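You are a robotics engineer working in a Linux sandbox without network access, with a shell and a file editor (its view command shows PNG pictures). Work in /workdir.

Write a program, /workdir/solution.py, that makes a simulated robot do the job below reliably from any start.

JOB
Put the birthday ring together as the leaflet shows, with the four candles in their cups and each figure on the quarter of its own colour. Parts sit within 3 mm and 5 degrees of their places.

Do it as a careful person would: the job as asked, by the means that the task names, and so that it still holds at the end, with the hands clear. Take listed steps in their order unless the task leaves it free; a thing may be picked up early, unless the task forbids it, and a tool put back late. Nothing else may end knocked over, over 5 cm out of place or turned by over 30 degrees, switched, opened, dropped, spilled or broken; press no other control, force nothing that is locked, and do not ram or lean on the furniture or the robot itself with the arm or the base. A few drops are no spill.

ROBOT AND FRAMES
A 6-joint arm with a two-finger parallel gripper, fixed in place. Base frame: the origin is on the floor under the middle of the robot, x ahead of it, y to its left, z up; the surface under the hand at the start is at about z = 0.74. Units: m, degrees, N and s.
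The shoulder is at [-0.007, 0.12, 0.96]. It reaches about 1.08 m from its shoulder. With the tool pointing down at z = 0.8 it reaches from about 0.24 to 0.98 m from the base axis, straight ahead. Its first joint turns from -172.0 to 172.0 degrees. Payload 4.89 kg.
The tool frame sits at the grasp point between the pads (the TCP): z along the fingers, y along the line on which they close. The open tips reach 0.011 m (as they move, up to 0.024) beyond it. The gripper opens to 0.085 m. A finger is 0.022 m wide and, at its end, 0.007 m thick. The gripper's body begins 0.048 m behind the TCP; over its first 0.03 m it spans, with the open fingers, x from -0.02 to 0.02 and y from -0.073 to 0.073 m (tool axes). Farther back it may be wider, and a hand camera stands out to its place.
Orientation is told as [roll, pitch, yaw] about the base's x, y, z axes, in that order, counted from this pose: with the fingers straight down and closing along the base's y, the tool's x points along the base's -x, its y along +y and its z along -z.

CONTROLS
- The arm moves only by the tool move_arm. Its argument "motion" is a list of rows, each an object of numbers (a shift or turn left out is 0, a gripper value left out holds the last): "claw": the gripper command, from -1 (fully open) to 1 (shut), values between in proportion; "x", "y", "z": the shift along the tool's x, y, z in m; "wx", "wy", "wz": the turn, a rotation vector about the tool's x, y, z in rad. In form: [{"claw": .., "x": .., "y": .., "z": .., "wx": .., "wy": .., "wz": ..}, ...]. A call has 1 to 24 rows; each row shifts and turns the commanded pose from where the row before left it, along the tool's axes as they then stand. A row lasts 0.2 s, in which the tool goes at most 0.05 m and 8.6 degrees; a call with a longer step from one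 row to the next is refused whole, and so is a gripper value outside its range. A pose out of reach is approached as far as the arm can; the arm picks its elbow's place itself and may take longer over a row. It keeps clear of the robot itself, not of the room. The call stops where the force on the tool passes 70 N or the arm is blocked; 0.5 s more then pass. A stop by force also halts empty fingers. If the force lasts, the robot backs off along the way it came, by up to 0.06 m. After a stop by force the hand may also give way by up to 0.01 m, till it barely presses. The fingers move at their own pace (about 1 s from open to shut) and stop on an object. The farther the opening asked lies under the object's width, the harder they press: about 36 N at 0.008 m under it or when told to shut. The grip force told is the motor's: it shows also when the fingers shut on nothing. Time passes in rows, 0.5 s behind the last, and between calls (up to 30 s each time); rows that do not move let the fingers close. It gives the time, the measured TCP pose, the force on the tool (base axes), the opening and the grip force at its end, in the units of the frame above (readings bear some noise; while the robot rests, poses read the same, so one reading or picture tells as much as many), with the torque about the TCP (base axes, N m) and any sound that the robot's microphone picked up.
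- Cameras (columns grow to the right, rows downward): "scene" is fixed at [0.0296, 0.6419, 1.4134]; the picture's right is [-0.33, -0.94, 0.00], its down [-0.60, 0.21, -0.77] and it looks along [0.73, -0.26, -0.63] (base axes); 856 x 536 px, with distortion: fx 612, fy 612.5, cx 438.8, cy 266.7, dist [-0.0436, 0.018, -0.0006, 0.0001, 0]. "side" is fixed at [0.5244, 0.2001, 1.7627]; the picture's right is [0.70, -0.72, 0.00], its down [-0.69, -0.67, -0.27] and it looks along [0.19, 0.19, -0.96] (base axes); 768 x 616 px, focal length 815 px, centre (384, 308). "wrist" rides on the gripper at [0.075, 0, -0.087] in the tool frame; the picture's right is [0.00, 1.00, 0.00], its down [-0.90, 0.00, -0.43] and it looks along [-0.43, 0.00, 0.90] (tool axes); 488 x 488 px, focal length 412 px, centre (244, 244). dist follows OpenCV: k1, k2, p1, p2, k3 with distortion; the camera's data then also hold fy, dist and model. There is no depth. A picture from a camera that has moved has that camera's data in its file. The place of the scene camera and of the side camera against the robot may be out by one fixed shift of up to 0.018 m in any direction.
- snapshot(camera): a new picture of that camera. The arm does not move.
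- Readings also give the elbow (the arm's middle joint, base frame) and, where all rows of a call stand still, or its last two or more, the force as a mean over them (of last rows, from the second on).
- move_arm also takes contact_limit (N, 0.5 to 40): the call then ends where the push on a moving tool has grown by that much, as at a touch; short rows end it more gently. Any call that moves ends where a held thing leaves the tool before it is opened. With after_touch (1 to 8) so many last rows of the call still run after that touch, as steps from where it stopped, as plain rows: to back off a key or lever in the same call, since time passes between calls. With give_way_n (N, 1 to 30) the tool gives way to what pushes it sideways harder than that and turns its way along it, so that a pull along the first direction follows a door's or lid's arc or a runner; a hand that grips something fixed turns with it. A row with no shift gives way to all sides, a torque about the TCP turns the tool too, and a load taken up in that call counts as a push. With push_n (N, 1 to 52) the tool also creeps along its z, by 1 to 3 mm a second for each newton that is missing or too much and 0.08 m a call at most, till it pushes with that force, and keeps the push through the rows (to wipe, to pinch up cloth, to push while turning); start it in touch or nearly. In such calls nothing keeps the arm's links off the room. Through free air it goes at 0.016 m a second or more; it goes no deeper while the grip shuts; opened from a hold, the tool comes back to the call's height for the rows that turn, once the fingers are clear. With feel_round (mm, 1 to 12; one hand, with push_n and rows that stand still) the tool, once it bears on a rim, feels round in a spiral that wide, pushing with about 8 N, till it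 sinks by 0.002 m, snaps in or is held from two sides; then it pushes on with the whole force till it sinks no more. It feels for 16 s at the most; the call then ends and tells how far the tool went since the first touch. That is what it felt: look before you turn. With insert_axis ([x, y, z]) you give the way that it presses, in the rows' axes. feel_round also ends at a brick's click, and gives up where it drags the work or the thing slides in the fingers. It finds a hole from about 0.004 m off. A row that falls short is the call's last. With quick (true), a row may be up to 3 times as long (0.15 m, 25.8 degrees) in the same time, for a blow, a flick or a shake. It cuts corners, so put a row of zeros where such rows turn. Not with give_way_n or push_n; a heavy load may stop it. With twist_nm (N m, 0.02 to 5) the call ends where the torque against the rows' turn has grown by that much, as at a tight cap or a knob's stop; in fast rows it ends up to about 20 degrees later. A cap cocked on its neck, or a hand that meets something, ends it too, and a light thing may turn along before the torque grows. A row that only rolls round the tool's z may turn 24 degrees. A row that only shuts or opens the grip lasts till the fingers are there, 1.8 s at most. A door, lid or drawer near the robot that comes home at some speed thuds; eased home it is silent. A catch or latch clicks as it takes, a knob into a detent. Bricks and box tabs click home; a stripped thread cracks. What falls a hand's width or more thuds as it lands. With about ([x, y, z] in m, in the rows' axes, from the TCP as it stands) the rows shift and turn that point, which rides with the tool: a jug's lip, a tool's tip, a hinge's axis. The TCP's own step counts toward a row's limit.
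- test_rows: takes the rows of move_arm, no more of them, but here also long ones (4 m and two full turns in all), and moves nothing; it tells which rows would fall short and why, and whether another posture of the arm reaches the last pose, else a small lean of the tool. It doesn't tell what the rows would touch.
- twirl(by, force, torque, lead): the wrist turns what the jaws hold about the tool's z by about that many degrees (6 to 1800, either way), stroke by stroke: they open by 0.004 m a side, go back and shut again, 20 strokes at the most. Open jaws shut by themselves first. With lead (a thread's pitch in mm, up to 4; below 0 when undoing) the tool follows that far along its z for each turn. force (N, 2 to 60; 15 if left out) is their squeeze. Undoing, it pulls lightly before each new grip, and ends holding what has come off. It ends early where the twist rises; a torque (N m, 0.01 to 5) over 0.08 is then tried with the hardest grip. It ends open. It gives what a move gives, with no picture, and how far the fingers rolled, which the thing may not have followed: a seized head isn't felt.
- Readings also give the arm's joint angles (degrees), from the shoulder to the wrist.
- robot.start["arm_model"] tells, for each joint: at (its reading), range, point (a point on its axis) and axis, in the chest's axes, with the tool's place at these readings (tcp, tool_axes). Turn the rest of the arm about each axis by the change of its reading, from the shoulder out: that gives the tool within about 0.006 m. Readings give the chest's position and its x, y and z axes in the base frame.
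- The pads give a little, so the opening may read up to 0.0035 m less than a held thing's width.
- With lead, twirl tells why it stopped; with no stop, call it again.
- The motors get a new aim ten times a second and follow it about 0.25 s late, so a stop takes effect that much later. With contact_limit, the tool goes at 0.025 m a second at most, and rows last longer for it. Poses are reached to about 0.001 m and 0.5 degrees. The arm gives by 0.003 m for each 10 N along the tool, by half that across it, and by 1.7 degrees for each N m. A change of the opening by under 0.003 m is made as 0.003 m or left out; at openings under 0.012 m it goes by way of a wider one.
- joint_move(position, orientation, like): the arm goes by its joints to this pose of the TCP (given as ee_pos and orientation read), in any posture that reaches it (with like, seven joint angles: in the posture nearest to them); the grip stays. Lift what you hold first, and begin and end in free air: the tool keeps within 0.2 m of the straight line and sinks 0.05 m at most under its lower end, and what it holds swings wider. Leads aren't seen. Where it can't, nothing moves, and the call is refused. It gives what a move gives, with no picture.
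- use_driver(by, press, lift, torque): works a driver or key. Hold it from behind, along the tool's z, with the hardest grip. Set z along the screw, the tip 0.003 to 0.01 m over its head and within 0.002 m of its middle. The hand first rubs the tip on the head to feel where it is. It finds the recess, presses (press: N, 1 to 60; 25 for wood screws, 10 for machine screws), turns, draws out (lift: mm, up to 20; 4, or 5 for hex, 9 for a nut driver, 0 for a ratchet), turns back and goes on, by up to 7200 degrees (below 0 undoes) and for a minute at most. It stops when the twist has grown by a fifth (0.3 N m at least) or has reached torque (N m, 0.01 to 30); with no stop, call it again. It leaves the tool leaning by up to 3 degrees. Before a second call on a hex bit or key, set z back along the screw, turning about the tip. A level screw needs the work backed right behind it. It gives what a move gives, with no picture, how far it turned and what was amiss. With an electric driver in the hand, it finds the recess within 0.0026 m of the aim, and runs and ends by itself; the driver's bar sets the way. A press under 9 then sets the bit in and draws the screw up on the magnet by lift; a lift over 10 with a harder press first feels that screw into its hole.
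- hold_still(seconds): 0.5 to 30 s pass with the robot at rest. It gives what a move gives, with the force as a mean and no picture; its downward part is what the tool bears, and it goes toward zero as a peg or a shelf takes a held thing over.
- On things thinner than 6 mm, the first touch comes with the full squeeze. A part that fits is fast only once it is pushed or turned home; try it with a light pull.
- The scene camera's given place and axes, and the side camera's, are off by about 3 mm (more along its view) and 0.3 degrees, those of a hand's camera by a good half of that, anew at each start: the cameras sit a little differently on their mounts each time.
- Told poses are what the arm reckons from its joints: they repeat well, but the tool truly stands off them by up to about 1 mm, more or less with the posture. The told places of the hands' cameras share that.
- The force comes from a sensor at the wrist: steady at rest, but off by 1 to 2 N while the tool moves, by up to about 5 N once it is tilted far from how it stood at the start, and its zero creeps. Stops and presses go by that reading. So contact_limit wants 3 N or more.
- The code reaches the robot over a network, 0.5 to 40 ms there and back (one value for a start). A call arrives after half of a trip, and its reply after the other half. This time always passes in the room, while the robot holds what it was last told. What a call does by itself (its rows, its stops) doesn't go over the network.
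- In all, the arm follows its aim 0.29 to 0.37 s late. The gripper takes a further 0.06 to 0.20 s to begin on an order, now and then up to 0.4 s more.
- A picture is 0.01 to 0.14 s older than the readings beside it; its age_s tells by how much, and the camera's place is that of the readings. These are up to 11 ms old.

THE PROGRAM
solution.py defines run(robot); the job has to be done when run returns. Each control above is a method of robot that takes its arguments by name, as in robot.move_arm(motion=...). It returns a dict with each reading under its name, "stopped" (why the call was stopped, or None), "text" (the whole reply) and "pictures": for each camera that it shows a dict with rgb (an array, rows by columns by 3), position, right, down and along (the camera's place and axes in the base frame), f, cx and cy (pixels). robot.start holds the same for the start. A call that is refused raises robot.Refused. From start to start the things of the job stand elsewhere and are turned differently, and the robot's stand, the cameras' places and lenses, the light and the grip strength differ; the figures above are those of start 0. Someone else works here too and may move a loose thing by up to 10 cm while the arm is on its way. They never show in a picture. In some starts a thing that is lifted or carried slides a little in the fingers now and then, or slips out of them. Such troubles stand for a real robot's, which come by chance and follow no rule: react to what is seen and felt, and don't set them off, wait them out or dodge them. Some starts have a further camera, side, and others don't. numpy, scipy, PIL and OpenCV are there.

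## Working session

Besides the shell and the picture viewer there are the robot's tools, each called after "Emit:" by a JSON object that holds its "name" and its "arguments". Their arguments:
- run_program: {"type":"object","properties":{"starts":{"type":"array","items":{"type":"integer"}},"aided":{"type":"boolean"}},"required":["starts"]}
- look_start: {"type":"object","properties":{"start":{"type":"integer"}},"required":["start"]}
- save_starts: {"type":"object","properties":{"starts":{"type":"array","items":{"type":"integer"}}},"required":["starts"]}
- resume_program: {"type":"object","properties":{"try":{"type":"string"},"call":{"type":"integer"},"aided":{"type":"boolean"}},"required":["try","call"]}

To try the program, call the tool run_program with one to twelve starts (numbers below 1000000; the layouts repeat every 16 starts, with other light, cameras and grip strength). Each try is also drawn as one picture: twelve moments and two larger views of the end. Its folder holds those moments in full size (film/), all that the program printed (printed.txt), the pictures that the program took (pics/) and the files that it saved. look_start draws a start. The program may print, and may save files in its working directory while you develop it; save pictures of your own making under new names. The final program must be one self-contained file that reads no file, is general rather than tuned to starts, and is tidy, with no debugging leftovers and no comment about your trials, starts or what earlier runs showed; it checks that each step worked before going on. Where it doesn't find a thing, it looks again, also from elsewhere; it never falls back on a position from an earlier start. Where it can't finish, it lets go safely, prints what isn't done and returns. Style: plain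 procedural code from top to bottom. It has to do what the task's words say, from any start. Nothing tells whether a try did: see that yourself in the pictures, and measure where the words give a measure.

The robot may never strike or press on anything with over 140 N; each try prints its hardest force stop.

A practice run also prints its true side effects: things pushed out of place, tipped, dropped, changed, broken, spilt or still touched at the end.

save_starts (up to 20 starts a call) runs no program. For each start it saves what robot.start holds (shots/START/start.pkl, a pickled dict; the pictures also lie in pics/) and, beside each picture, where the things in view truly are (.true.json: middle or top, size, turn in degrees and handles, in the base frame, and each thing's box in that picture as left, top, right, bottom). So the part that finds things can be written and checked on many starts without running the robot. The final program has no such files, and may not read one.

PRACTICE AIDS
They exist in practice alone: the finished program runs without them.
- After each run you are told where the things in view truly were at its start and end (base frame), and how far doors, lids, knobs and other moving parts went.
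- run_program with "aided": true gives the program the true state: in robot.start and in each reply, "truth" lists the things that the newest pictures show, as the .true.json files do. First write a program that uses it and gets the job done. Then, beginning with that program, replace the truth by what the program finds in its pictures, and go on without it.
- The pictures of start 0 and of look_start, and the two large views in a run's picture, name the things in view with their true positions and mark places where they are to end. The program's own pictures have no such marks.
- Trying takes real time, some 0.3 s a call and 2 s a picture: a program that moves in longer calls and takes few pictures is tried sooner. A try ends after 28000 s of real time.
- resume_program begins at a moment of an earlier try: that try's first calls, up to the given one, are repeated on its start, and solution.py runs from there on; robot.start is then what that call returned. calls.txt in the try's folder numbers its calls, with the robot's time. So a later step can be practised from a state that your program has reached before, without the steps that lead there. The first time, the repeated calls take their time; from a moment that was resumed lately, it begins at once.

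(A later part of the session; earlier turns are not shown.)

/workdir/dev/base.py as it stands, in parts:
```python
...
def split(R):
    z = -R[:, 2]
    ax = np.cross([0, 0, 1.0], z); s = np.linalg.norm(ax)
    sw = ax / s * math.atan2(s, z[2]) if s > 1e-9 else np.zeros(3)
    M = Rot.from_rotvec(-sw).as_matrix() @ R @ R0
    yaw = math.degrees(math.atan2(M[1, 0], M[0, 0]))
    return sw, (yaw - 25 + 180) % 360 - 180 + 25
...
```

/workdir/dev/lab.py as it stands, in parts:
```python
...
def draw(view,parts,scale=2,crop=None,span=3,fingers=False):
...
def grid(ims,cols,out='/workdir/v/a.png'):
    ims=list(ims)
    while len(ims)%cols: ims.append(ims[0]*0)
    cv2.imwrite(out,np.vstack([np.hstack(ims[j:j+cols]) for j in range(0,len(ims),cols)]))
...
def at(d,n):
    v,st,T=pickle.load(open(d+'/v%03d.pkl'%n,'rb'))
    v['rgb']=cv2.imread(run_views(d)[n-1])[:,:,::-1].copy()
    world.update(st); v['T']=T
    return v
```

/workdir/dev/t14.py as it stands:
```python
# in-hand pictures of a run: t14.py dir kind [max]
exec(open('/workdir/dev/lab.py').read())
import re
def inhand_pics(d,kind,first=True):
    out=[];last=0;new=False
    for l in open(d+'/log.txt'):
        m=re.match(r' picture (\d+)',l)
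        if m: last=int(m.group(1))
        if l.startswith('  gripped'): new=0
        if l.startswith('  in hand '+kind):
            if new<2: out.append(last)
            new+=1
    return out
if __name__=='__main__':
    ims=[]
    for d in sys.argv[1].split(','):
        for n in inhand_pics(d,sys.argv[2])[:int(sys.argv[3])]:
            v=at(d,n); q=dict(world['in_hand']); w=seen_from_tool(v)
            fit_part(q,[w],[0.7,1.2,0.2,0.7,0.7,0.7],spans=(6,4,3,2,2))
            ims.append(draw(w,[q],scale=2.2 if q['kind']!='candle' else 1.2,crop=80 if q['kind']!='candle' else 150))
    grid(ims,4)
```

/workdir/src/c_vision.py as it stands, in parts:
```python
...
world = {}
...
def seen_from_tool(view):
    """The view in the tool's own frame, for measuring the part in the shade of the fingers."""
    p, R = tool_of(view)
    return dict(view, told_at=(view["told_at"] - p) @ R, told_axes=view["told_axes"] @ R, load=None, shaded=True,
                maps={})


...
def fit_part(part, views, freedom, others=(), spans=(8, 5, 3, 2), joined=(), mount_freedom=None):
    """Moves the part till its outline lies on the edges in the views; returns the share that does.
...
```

Emit:
{"name": "run_program", "arguments": {"starts": [3,13,5,6], "aided": true}}

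```text
start 3: the program ran to its end; ended at 1045 s after 591 calls; force stops 0; side effects: none; picture: runs/013_start3/film.png
truly, at the start (base frame, m): ring quarter middle [0.705, 0.516, 0.751], turned -52.0 degrees; candle cup middle [0.452, 0.513, 0.758], turned -47.0 degrees; birthday candle middle [0.703, 0.262, 0.794], turned -45.0 degrees; wooden toadstool middle [0.761, 0.21, 0.773], turned -45.0 degrees; ring quarter middle [0.427, 0.666, 0.77], turned -47.0 degrees; candle cup middle [0.499, 0.557, 0.758], turned -47.0 degrees; birthday candle middle [0.748, 0.308, 0.794], turned -45.0 degrees; wooden beehive middle [0.336, 0.642, 0.771], turned -47.0 degrees; ring quarter middle [0.889, 0.268, 0.77], turned -45.0 degrees; candle cup middle [0.545, 0.601, 0.758], turned -47.0 degrees; birthday candle middle [0.793, 0.353, 0.794], turned -45.0 degrees; wooden spruce middle [0.826, 0.147, 0.782], turned -45.0 degrees; ring quarter middle [0.492, 0.728, 0.77], turned -47.0 degrees; candle cup middle [0.592, 0.645, 0.758], turned -47.0 degrees; birthday candle middle [0.838, 0.399, 0.794], turned -45.0 degrees; wooden egg middle [0.394, 0.58, 0.772], turned -47.0 degrees
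truly, at the end (base frame, m): ring quarter middle [0.585, 0.382, 0.751], turned -53.0 degrees; candle cup middle [0.54, 0.247, 0.761], turned 11.0 degrees; birthday candle middle [0.524, 0.33, 0.746], turned 130.0 degrees; wooden toadstool middle [0.567, 0.411, 0.776], turned 179.0 degrees; ring quarter middle [0.471, 0.399, 0.751], turned 36.0 degrees; candle cup middle [0.431, 0.313, 0.761], turned -77.0 degrees; birthday candle middle [0.748, 0.308, 0.794], turned -45.0 degrees; wooden beehive middle [0.441, 0.381, 0.774], turned -138.0 degrees; ring quarter middle [0.453, 0.287, 0.751], turned 127.0 degrees; candle cup middle [0.497, 0.421, 0.761], turned -169.0 degrees; birthday candle middle [0.793, 0.353, 0.794], turned -70.0 degrees; wooden spruce middle [0.472, 0.258, 0.785], turned 2.0 degrees; ring quarter middle [0.567, 0.269, 0.751], turned -144.0 degrees; candle cup middle [0.608, 0.356, 0.761], turned -79.0 degrees; birthday candle middle [0.608, 0.356, 0.801], turned -69.0 degrees; wooden egg middle [0.597, 0.287, 0.776], turned 41.0 degrees
Trouble: the cup does not sit home.
Trouble: the candle does not sit home.
Trouble: the candle slid in the fingers.
Trouble: the candle does not sit home.
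Not done: the candle on the red quarter, the candle on the yellow quarter, the candle on the green quarter, the candle on the blue quarter.

start 13: the program ran to its end; ended at 1038 s after 577 calls; force stops 0; side effects: none; picture: runs/013_start13/film.png
truly, at the start (base frame, m): ring quarter middle [0.665, 0.473, 0.751], turned -60.0 degrees; candle cup middle [0.421, 0.483, 0.758], turned -47.0 degrees; birthday candle middle [0.693, 0.21, 0.794], turned -46.0 degrees; wooden toadstool middle [0.75, 0.156, 0.773], turned -46.0 degrees; ring quarter middle [0.397, 0.636, 0.77], turned -47.0 degrees; candle cup middle [0.468, 0.526, 0.758], turned -47.0 degrees; birthday candle middle [0.739, 0.254, 0.794], turned -46.0 degrees; wooden beehive middle [0.306, 0.613, 0.771], turned -47.0 degrees; ring quarter middle [0.879, 0.211, 0.77], turned -46.0 degrees; candle cup middle [0.515, 0.57, 0.758], turned -47.0 degrees; birthday candle middle [0.785, 0.299, 0.794], turned -46.0 degrees; wooden spruce middle [0.813, 0.092, 0.782], turned -46.0 degrees; ring quarter middle [0.464, 0.697, 0.77], turned -47.0 degrees; candle cup middle [0.562, 0.613, 0.758], turned -47.0 degrees; birthday candle middle [0.831, 0.343, 0.794], turned -46.0 degrees; wooden egg middle [0.364, 0.55, 0.772], turned -47.0 degrees
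truly, at the end (base frame, m): ring quarter middle [0.636, 0.402, 0.751], turned -60.0 degrees; candle cup middle [0.578, 0.271, 0.761], turned 6.0 degrees; birthday candle middle [0.624, 0.393, 0.768], turned -69.0 degrees; wooden toadstool middle [0.622, 0.433, 0.776], turned 170.0 degrees; ring quarter middle [0.526, 0.432, 0.751], turned 30.0 degrees; candle cup middle [0.477, 0.349, 0.761], turned -85.0 degrees; birthday candle middle [0.656, 0.373, 0.801], turned 126.0 degrees; wooden beehive middle [0.495, 0.417, 0.774], turned -145.0 degrees; ring quarter middle [0.496, 0.321, 0.751], turned 120.0 degrees; candle cup middle [0.555, 0.451, 0.761], turned -176.0 degrees; birthday candle middle [0.786, 0.298, 0.794], turned 117.0 degrees; wooden spruce middle [0.511, 0.29, 0.785], turned 7.0 degrees; ring quarter middle [0.606, 0.291, 0.751], turned -150.0 degrees; candle cup middle [0.656, 0.373, 0.761], turned 94.0 degrees; birthday candle middle [0.831, 0.343, 0.794], turned -46.0 degrees; wooden egg middle [0.637, 0.306, 0.776], turned 36.0 degrees
Trouble: the candle slid in the fingers.
Trouble: the candle does not sit home.
Trouble: the candle does not sit home.
Not done: the candle on the red quarter, the candle on the yellow quarter, the candle on the green quarter, the candle on the blue quarter.

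start 5: the program ran to its end; ended at 921 s after 504 calls; force stops 0; side effects: none; picture: runs/013_start5/film.png
truly, at the start (base frame, m): ring quarter middle [0.794, 0.523, 0.751], turned -37.0 degrees; candle cup middle [0.567, 0.478, 0.758], turned -45.0 degrees; birthday candle middle [0.806, 0.232, 0.794], turned -47.0 degrees; wooden toadstool middle [0.862, 0.177, 0.773], turned -47.0 degrees; ring quarter middle [0.538, 0.63, 0.77], turned -45.0 degrees; candle cup middle [0.612, 0.523, 0.758], turned -45.0 degrees; birthday candle middle [0.853, 0.275, 0.794], turned -47.0 degrees; wooden beehive middle [0.447, 0.603, 0.771], turned -45.0 degrees; ring quarter middle [0.992, 0.229, 0.77], turned -47.0 degrees; candle cup middle [0.657, 0.569, 0.758], turned -45.0 degrees; birthday candle middle [0.9, 0.319, 0.794], turned -47.0 degrees; wooden spruce middle [0.923, 0.111, 0.782], turned -47.0 degrees; ring quarter middle [0.601, 0.694, 0.77], turned -45.0 degrees; candle cup middle [0.703, 0.614, 0.758], turned -45.0 degrees; birthday candle middle [0.947, 0.362, 0.794], turned -47.0 degrees; wooden egg middle [0.507, 0.543, 0.772], turned -45.0 degrees
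truly, at the end (base frame, m): ring quarter middle [0.526, 0.356, 0.751], turned -6.0 degrees; candle cup middle [0.601, 0.234, 0.761], turned 63.0 degrees; birthday candle middle [0.561, 0.356, 0.801], turned -169.0 degrees; wooden toadstool middle [0.492, 0.362, 0.776], turned -135.0 degrees; ring quarter middle [0.439, 0.283, 0.751], turned 86.0 degrees; candle cup middle [0.48, 0.196, 0.761], turned -28.0 degrees; birthday candle middle [0.303, 0.5, 0.746], turned -62.0 degrees; wooden beehive middle [0.435, 0.249, 0.774], turned -87.0 degrees; ring quarter middle [0.514, 0.195, 0.751], turned 174.0 degrees; candle cup middle [0.439, 0.318, 0.761], turned -118.0 degrees; birthday candle middle [0.9, 0.319, 0.794], turned -47.0 degrees; wooden spruce middle [0.548, 0.19, 0.785], turned 60.0 degrees; ring quarter middle [0.601, 0.268, 0.751], turned -94.0 degrees; candle cup middle [0.561, 0.355, 0.761], turned 165.0 degrees; birthday candle middle [0.947, 0.362, 0.794], turned -47.0 degrees; wooden egg middle [0.606, 0.302, 0.776], turned 108.0 degrees
Trouble: the red quarter is not where it was.
Trouble: the cup does not sit home.
Trouble: the candle does not sit home.
Trouble: the candle slid in the fingers.
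Trouble: the candle slid in the fingers.
Trouble: the candle touched something over its seat.
Trouble: the candle did not go home.
Trouble: the candle did not go back into its hole.
Not done: the candle on the red quarter, the candle on the yellow quarter, the candle on the green quarter, the candle on the blue quarter.

start 6: the program ran to its end; ended at 1014 s after 589 calls; force stops 0; side effects: none; picture: runs/013_start6/film.png
truly, at the start (base frame, m): ring quarter middle [0.841, 0.426, 0.751], turned -27.0 degrees; candle cup middle [0.567, 0.478, 0.758], turned -45.0 degrees; birthday candle middle [0.823, 0.211, 0.794], turned -46.0 degrees; wooden toadstool middle [0.88, 0.158, 0.773], turned -46.0 degrees; ring quarter middle [0.538, 0.63, 0.77], turned -45.0 degrees; candle cup middle [0.612, 0.523, 0.758], turned -45.0 degrees; birthday candle middle [0.869, 0.256, 0.794], turned -46.0 degrees; wooden beehive middle [0.448, 0.603, 0.771], turned -45.0 degrees; ring quarter middle [1.009, 0.213, 0.77], turned -46.0 degrees; candle cup middle [0.658, 0.569, 0.758], turned -45.0 degrees; birthday candle middle [0.915, 0.3, 0.794], turned -46.0 degrees; wooden spruce middle [0.943, 0.093, 0.782], turned -46.0 degrees; ring quarter middle [0.601, 0.693, 0.77], turned -45.0 degrees; candle cup middle [0.703, 0.614, 0.758], turned -45.0 degrees; birthday candle middle [0.961, 0.345, 0.794], turned -46.0 degrees; wooden egg middle [0.508, 0.543, 0.772], turned -45.0 degrees
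truly, at the end (base frame, m): ring quarter middle [0.694, 0.337, 0.751], turned -47.0 degrees; candle cup middle [0.665, 0.198, 0.761], turned 20.0 degrees; birthday candle middle [0.682, 0.286, 0.762], turned 62.0 degrees; wooden toadstool middle [0.673, 0.364, 0.776], turned -176.0 degrees; ring quarter middle [0.579, 0.342, 0.751], turned 42.0 degrees; candle cup middle [0.548, 0.252, 0.761], turned -69.0 degrees; birthday candle middle [0.822, 0.257, 0.746], turned 133.0 degrees; wooden beehive middle [0.551, 0.321, 0.774], turned -131.0 degrees; ring quarter middle [0.574, 0.228, 0.751], turned 133.0 degrees; candle cup middle [0.603, 0.368, 0.761], turned -161.0 degrees; birthday candle middle [0.915, 0.3, 0.794], turned -57.0 degrees; wooden spruce middle [0.595, 0.201, 0.785], turned 19.0 degrees; ring quarter middle [0.688, 0.223, 0.751], turned -138.0 degrees; candle cup middle [0.719, 0.314, 0.761], turned -71.0 degrees; birthday candle middle [0.961, 0.345, 0.794], turned -46.0 degrees; wooden egg middle [0.716, 0.244, 0.776], turned 65.0 degrees
Trouble: the candle does not sit home.
Trouble: the candle slid in the fingers.
Trouble: the candle touched something over its seat.
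Trouble: the candle does not sit home.
Not done: the candle on the red quarter, the candle on the yellow quarter, the candle on the green quarter, the candle on the blue quarter.
```

```bash
cd /workdir; for s in 3 5; do echo == $s; grep -n -B7 -m2 -E "TROUBLE the (cup|red)" runs/013_start$s/log.txt | cut -c1-220; done; for s in 3 13 5 6; do echo == $s; grep -E "candle" runs/013_start$s/log.txt | grep -v -E "stock|refit" | cut -c1-200 | head -14; done
```

```text
== 3
293-  move 23 {'contact_limit': 4} t 292.2 [0.4882 0.4224 0.7897] [-0.1, -0.1, -75.3] err [-0.15  0.37 11.91] [-0.12  0.03  0.44] F [-0.2, 0.6, 0.6] [-0.06, -0.03, 0.02] w 0.017 32.7 stopped in row 17: the force on the t
294-SET cup 4 left [ 0.52 -0.16 -0.09] F [-0.2  0.6  0.6]
295-  move 1 {} t 293.5 [0.4882 0.4224 0.7897] [-0.1, -0.1, -75.3] err [-0.15  0.37  0.  ] [-0.12  0.03  0.44] F [-0.2, 0.1, 0.3] [0.0, -0.03, 0.03] w 0.0311 0.1 mean force: [-0.04, 0.45, 0.31]
296-  move 6 {} t 295.4 [0.4878 0.4221 0.855 ] [-0.1, -0.1, -75.3] err [-0.59  0.06  0.3 ] [-0.12  0.03  0.44] F [0.3, 0.4, -0.7] [-0.07, 0.05, 0.01] w 0.0311 0.0 
297- picture 55
298-  ring share 0.88 seen 393 [[0.3, -0.3], [0.3, -0.3], [0.3, -0.3], [0.3, -0.3]]
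299-    ['[-0.6  0.8  0. ] tilt 0 yaw -53.0', '[-0.8 -0.1  0. ] tilt 0 yaw 38.0', '[-0.3 -0.3 -0. ] tilt 0 yaw 128.0', '[-1.4  0.3 -0. ] tilt 0 yaw -143.0']
300:TROUBLE the cup does not sit home 295.4
== 5
58- stock candle p [0.9016 0.317  0.759 ] tilt 0.0 yaw 94.41 True None 0.93 TRUE err [ 1.6 -2.   0. ] tilt 0 yaw -47.0
59- stock candle p [0.9506 0.3614 0.759 ] tilt 0.0 yaw -107.46 True None 0.96 TRUE err [ 3.6 -0.6  0. ] tilt 0 yaw -47.0
60-STEP ('quarter', 'red') red quarter p [0.7492 0.4586 0.74  ] tilt 0.0 yaw -37.16 cost 0.68 (0, 5, 90) True seat [0.5992 0.2886 0.74  ] time 52.4 7
61-  move 24 {} t 64.5 [0.797  0.5319 0.8295] [-0.1, -4.9, -37.2] err [-0.82 -2.09 -1.02] [-0.02  0.14 -0.05] F [0.0, 0.4, -0.3] [-0.05, 0.0, -0.01] w 0.0664 0.1 
62-  move 3 {} t 65.8 [0.7967 0.5321 0.8297] [-0.1, -5.0, -37.2] err [-1.12 -1.89 -0.82] [-0.08  0.06 -0.05] F [0.0, 0.2, 0.3] [-0.01, 0.0, 0.0] w 0.0664 0.0 mean force: [0.08, 0.27, -0.02]
63- picture 19
64-  refit red quarter p [0.7492 0.4586 0.74  ] tilt 0.0 yaw -37.16 share 0.00 seen 293 moved [0. 0. 0.] TRUE err [ 3.8 -0.3  0. ] tilt 0 yaw -37.0
65:TROUBLE the red quarter is not where it was 65.8
--
342-  move 23 {'contact_limit': 4} t 322.1 [0.5461 0.3616 0.7914] [0.0, -0.4, -56.1] err [-1.32  0.13 12.13] [-0.02 -0.25 -0.38] F [0.9, 0.5, 1.2] [-0.04, 0.12, 0.0] w 0.0172 25.5 stopped in row 16: the force on the tool
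343-SET cup 4 left [-0.19 -0.19  0.13] F [0.9 0.5 1.2]
344-  move 1 {} t 323.3 [0.5462 0.3616 0.7914] [0.1, -0.4, -56.1] err [-1.22  0.13  0.  ] [ 0.03 -0.33 -0.38] F [0.8, 0.6, 1.0] [-0.08, 0.11, 0.01] w 0.0312 0.0 mean force: [0.68, 0.45, 1.06]
345-  move 6 {} t 325.2 [0.5457 0.3624 0.8567] [0.1, -0.4, -56.1] err [-1.75  0.58  0.3 ] [ 0.03 -0.33 -0.38] F [0.5, 0.2, 0.4] [-0.03, 0.08, -0.01] w 0.0312 0.2 
346- picture 60
347-  ring share 0.94 seen 413 [[0.2, -0.2], [0.2, -0.1], [0.1, -0.2], [0.1, -0.2]]
348-    ['[ 0.1 -0.6 -0. ] tilt 0 yaw -33.0', '[-0.3 -0.4  0. ] tilt 0 yaw 57.0', '[-0.   0.2  0. ] tilt 0 yaw 147.0', '[ 0.2 -0.1 -0. ] tilt 0 yaw -123.0']
349:TROUBLE the cup does not sit home 325.2
== 3
STEP ('candle', 'red') candle p [0.8368 0.3996 0.759 ] tilt 0.0 yaw 19.66 cost 0.01 (30, 0, 0) True seat [0.6008 0.3538 0.7785] time 591.0 21
  in hand candle kept 0.99 seen 88 [ 0.66 -0.11 74.92] [ 0.11  0.07 -0.  ] TRUE err [-0.8 -0.1  0.2] tilt 0 yaw -63.0 | free 0.99 [ 1.5  -0.12 72.62] [ 0.15 -1.11  0.  ] apart 0.7 
  in hand candle kept 0.58 seen 88 [ 0.55 -0.35 74.91] [ 0.14 -0.04 -0.  ] TRUE err [-0.5  0.1  0.6] tilt 0 yaw -62.0 | free 0.58 [ 0.54 -0.36 74.54] [ 0.15 -0.32  0.  ] apart 0.5 
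SET candle 4 left [ -0.05  -0.43 -12.43] F [-0.1  0.3  0. ]
TROUBLE the candle does not sit home 622.1
STEP ('candle', 'red') candle p [0.7025 0.2628 0.759 ] tilt 0.0 yaw -5.68 cost 0.01 (15, 0, 0) True seat [0.6004 0.355  0.7785] time 780.7 31
  in hand candle kept 1.00 seen 83 [-0.58 -0.21 73.8 ] [-0.2   0.07  0.  ] TRUE err [-0.1  0.9  0.2] tilt 0 yaw -46.0 | free 1.00 [ 0.23 -0.13 71.72] [-0.21 -1.01 -0.01] apart 0.7 
  in hand candle kept 0.33 seen 83 [-0.56 -0.73 73.79] [0.31 0.03 0.  ] TRUE err [-0.1 -0.2 -0.1] tilt 5 yaw -46.0 | free 0.61 [ 4.01 -0.28 72.34] [ 0.   3.9 -0. ] apart 5.7 SLID
TROUBLE the candle slid in the fingers 808.9
  in hand candle kept 0.99 seen 89 [ 4.34  0.04 72.32] [-0.21  0.2   0.01] TRUE err [-2.2 -0.1  0.6] tilt 1 yaw -46.0 | free 0.99 [ 4.97  0.07 70.79] [-0.2  -0.73  0.02] apart 1.3 
  in hand candle kept 0.52 seen 89 [ 4.01 -0.52 73.5 ] [ 0.67  0.13 -0.06] TRUE err [-0.8  0.1 -0.3] tilt 3 yaw -47.0 | free 0.60 [ 6.86 -0.19 72.33] [ 0.19  2.33 -0.05] apart 3.4 
SET candle 4 left [-0.16 -0.22 12.97] F [-0.1  0.3 -0.6]
SET candle 10 left [-0.69 -0.25 11.06] F [-0.5  0.   0.5]
TROUBLE the candle does not sit home 843.6
== 13
STEP ('candle', 'red') candle p [0.6924 0.2102 0.759 ] tilt 0.0 yaw 47.53 cost 0.00 (15, 0, 0) True seat [0.6551 0.3737 0.7785] time 524.0 18
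  in hand candle kept 0.43 seen 92 [ 0.61  0.4  74.95] [-0.04  0.04  0.  ] TRUE err [-0.9  0.3  0.2] tilt 1 yaw 126.0 | free 0.59 [-1.88  2.88 77.11] [-0.99 -2.62 -0.11] apart 7.1 SLID
  in hand candle kept 0.52 seen 143 [-1.03  2.17 74.96] [ 0.09 -0.   -0.  ] TRUE err [-2.3 -2.2 -0.1] tilt 1 yaw 126.0 | free 0.80 [-25.54   0.89  68.08] [  1.16 -17.05   0.4 ] apart 33.6 SLID
TROUBLE the candle slid in the fingers 562.5
  in hand candle kept 0.79 seen 119 [-25.55   0.98  68.08] [-0.04 -0.01 -0.01] TRUE err [-13.2  -3.3   0.9] tilt 17 yaw 124.0 | free 0.80 [-25.05   1.04  68.41] [-0.12  0.38 -0.04] apart 0.9 
  in hand candle kept 0.82 seen 119 [-25.9    0.94  68.33] [-0.01 -0.01 -0.  ] TRUE err [-13.4  -2.9   0.9] tilt 17 yaw 124.0 | free 0.80 [-26.78   0.94  67.95] [-0.01 -0.66 -0.01] apart 1.2 
SET candle 4 left [-0.33 -0.38 -1.53] F [0.7 0.3 1.4]
TROUBLE the candle does not sit home 589.7
STEP ('candle', 'red') candle p [0.7383 0.2548 0.759 ] tilt 0.0 yaw 80.54 cost 0.01 (15, 0, 0) True seat [0.6551 0.3737 0.7785] time 758.6 30
  in hand candle kept 0.75 seen 84 [ 0.11 -0.29 73.9 ] [-0.21 -0.07 -0.  ] TRUE err [-0.3  0.7 -0.4] tilt 0 yaw 126.0 | free 0.74 [ 0.32 -0.32 73.61] [-0.2  -0.22 -0.  ] apart 2.6 
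  in hand candle kept 0.92 seen 85 [ 0.22 -0.53 73.9 ] [0.12 0.04 0.  ] TRUE err [-0.2  0.9 -0.1] tilt 0 yaw 126.0 | free 0.77 [ 3.77 -0.49 74.04] [ 0.09  2.3  -0.  ] apart 4.7 
SET candle 4 left [ -0.75   0.42 -12.44] F [0.2 0.5 1. ]
TROUBLE the candle does not sit home 804.9
  examined candle p [0.5977 0.3826 0.7672] tilt 89.0 yaw 21.58 0.61 TRUE err [ 6.2  2.5 -0.3] tilt 91 yaw -69.0
== 5
STEP ('candle', 'red') candle p [0.8059 0.2323 0.759 ] tilt 0.0 yaw 80.75 cost 0.00 (15, 0, 0) True seat [0.6723 0.3386 0.7785] time 550.4 23
  in hand candle kept 0.57 seen 96 [ 0.92  0.62 74.88] [-0.51  0.01  0.  ] TRUE err [ 0.5 -0.3  0.4] tilt 1 yaw 153.0 | free 0.65 [-19.04   2.83  73.64] [  0.53 -14.54   0.21] apart 26.0 
  in hand candle kept 0.73 seen 97 [ 0.98  0.59 74.87] [ 0.07  0.09 -0.  ] TRUE err [ 0.1 -0.6  0.6] tilt 0 yaw 153.0 | free 0.74 [ 4.23  0.44 74.76] [ 0.17  2.03 -0.01] apart 3.9 
SET candle 4 left [  0.05   0.78 -12.4 ] F [1.  0.4 1.5]
TROUBLE the candle does not sit home 588.8
STEP ('candle', 'red') candle p [0.8527 0.2751 0.759 ] tilt 0.0 yaw 88.00 cost 0.01 (15, 0, 0) True seat [0.6725 0.3383 0.7785] time 750.5 35
  in hand candle kept 0.68 seen 94 [ 0.39  0.09 75.41] [-0.36 -0.12  0.  ] TRUE err [-0.3  0.2 -0. ] tilt 1 yaw 153.0 | free 0.68 [ 0.45  0.11 75.24] [-0.36 -0.26  0.  ] apart 1.5 
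  in hand candle kept 0.47 seen 105 [ 0.37 -1.04 75.41] [ 0.14 -0.02 -0.  ] TRUE err [ 0.3  1.5 -0.2] tilt 8 yaw 153.0 | free 0.75 [ 5.66  0.94 77.2 ] [-0.5   0.9   0.05] apart 14.9 SLID
TROUBLE the candle slid in the fingers 784.2
  in hand candle kept 0.15 seen 108 [ 5.65 -0.13 77.2 ] [ 0.13  0.   -0.  ] TRUE err [ 4.2  3.3 -1.9] tilt 9 yaw 153.0 | free 0.65 [-7.78  0.22 74.27] [ -0.34 -10.98  -0.05] apart 17.5 SLID
  in hand candle kept 0.34 seen 94 [-8.51  1.59 75.06] [-0.34  0.01 -0.06] TRUE err [ 1.   0.2 -0.9] tilt 6 yaw 153.0 | free 0.89 [-36.36  -1.3   64.61] [  1.22 -20.88   0.98] apart 37.6 SLID
TROUBLE the candle slid in the fingers 801.6
  in hand candle kept 0.79 seen 70 [-36.29  -1.27  64.6 ] [ 0.09 -0.04  0.05] TRUE err [-9.2 -5.4 -1.6] tilt 15 yaw 152.0 | free 0.78 [-36.35  -1.33  64.66] [ 0.19 -0.19  0.21] apart 1.0 
TROUBLE the candle touched something over its seat 819.6
== 6
STEP ('candle', 'red') candle p [0.8234 0.2112 0.759 ] tilt 0.0 yaw 63.19 cost 0.00 (15, 0, 0) True seat [0.7186 0.3143 0.7785] time 515.0 19
  in hand candle kept 0.69 seen 88 [ 0.14 -0.04 74.82] [-0.03  0.03  0.  ] TRUE err [0.1 0.7 0.4] tilt 0 yaw -40.0 | free 0.92 [-1.53  0.38 76.24] [-0.28  0.19 -0.  ] apart 2.3 
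  in hand candle kept 0.54 seen 90 [ 0.1  -0.55 74.81] [ 0.28 -0.02  0.  ] TRUE err [0.1 0.2 0. ] tilt 0 yaw -40.0 | free 0.63 [ 5.29 -0.26 74.95] [0.1  3.39 0.02] apart 6.4 
SET candle 4 left [  0.15   0.37 -11.49] F [0.4 0.4 0. ]
TROUBLE the candle does not sit home 551.6
STEP ('candle', 'red') candle p [0.8701 0.2555 0.759 ] tilt 0.0 yaw 54.72 cost 0.00 (15, 0, 0) True seat [0.7187 0.3137 0.7785] time 718.9 31
  in hand candle kept 0.96 seen 85 [ 0.32  0.4  73.38] [-0.34  0.02 -0.  ] TRUE err [-0.1  0.5 -0.5] tilt 0 yaw -42.0 | free 0.98 [ 1.27  0.26 70.73] [-0.32 -1.37 -0.02] apart 1.0 
  in hand candle kept 0.31 seen 112 [ 0.29  1.54 73.37] [ 0.33  0.06 -0.  ] TRUE err [-0.2  1.6 -0.1] tilt 7 yaw -42.0 | free 0.57 [-7.95  1.49 70.02] [-0.63 -4.48 -0.05] apart 18.1 SLID
TROUBLE the candle slid in the fingers 748.7
  in hand candle kept 0.67 seen 76 [-7.95  1.39 70.03] [0.07 0.01 0.01] TRUE err [4.9 3.1 2.9] tilt 12 yaw -42.0 | free 0.97 [ 7.98  0.06 69.41] [ 0.88  9.02 -0.2 ] apart 20.3 SLID
TROUBLE the candle touched something over its seat 766.1
  in hand candle kept 0.52 seen 104 [ 6.2   0.58 73.33] [-0.26  0.02 -0.  ] TRUE err [-5.  -0.9  0.5] tilt 13 yaw -42.0 | free 0.85 [12.6   0.02 67.66] [ 0.39  7.18 -0.09] apart 14.7 SLID
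  in hand candle kept 0.17 seen 121 [-1.01  1.35 88.37] [ 0.01  0.   -0.  ] TRUE err [  2.4   1.4 -15. ] tilt 13 yaw -42.0 | free 0.41 [ 2.16 -0.94 94.63] [ 1.03  1.82 -0.04] apart 14.3 
SET candle 4 left [-0.41 -0.56 -4.65] F [-0.5  0.4  0.3]
```

```bash
cd /workdir; cat > dev/t17.py <<'E'
exec(open('/workdir/dev/t14.py').read().split("if __name__")[0])
ims=[]
for d in sys.argv[1].split(','):
    for n in inhand_pics(d,'candle')[:int(sys.argv[2])]:
        v=at(d,n); q=dict(world['in_hand']); w=seen_from_tool(v)
        s=fit_part(q,[w],[0.5,1.2,0.2,0.7,0.5,0.7],spans=(6,4,3,2,2)); print(round(s,2),end=' ')
        im=draw(w,[q],scale=2.4,fingers=True); ims.append(im[330:1171,int(244*2.4)-90:int(244*2.4)+90])
grid(ims,8)
E
python3 dev/t17.py runs/013_start3,runs/013_start13,runs/013_start5,runs/013_start6 2
```

```text
0.99 0.58 0.43 0.52 0.57 0.73 0.69 0.54 
```

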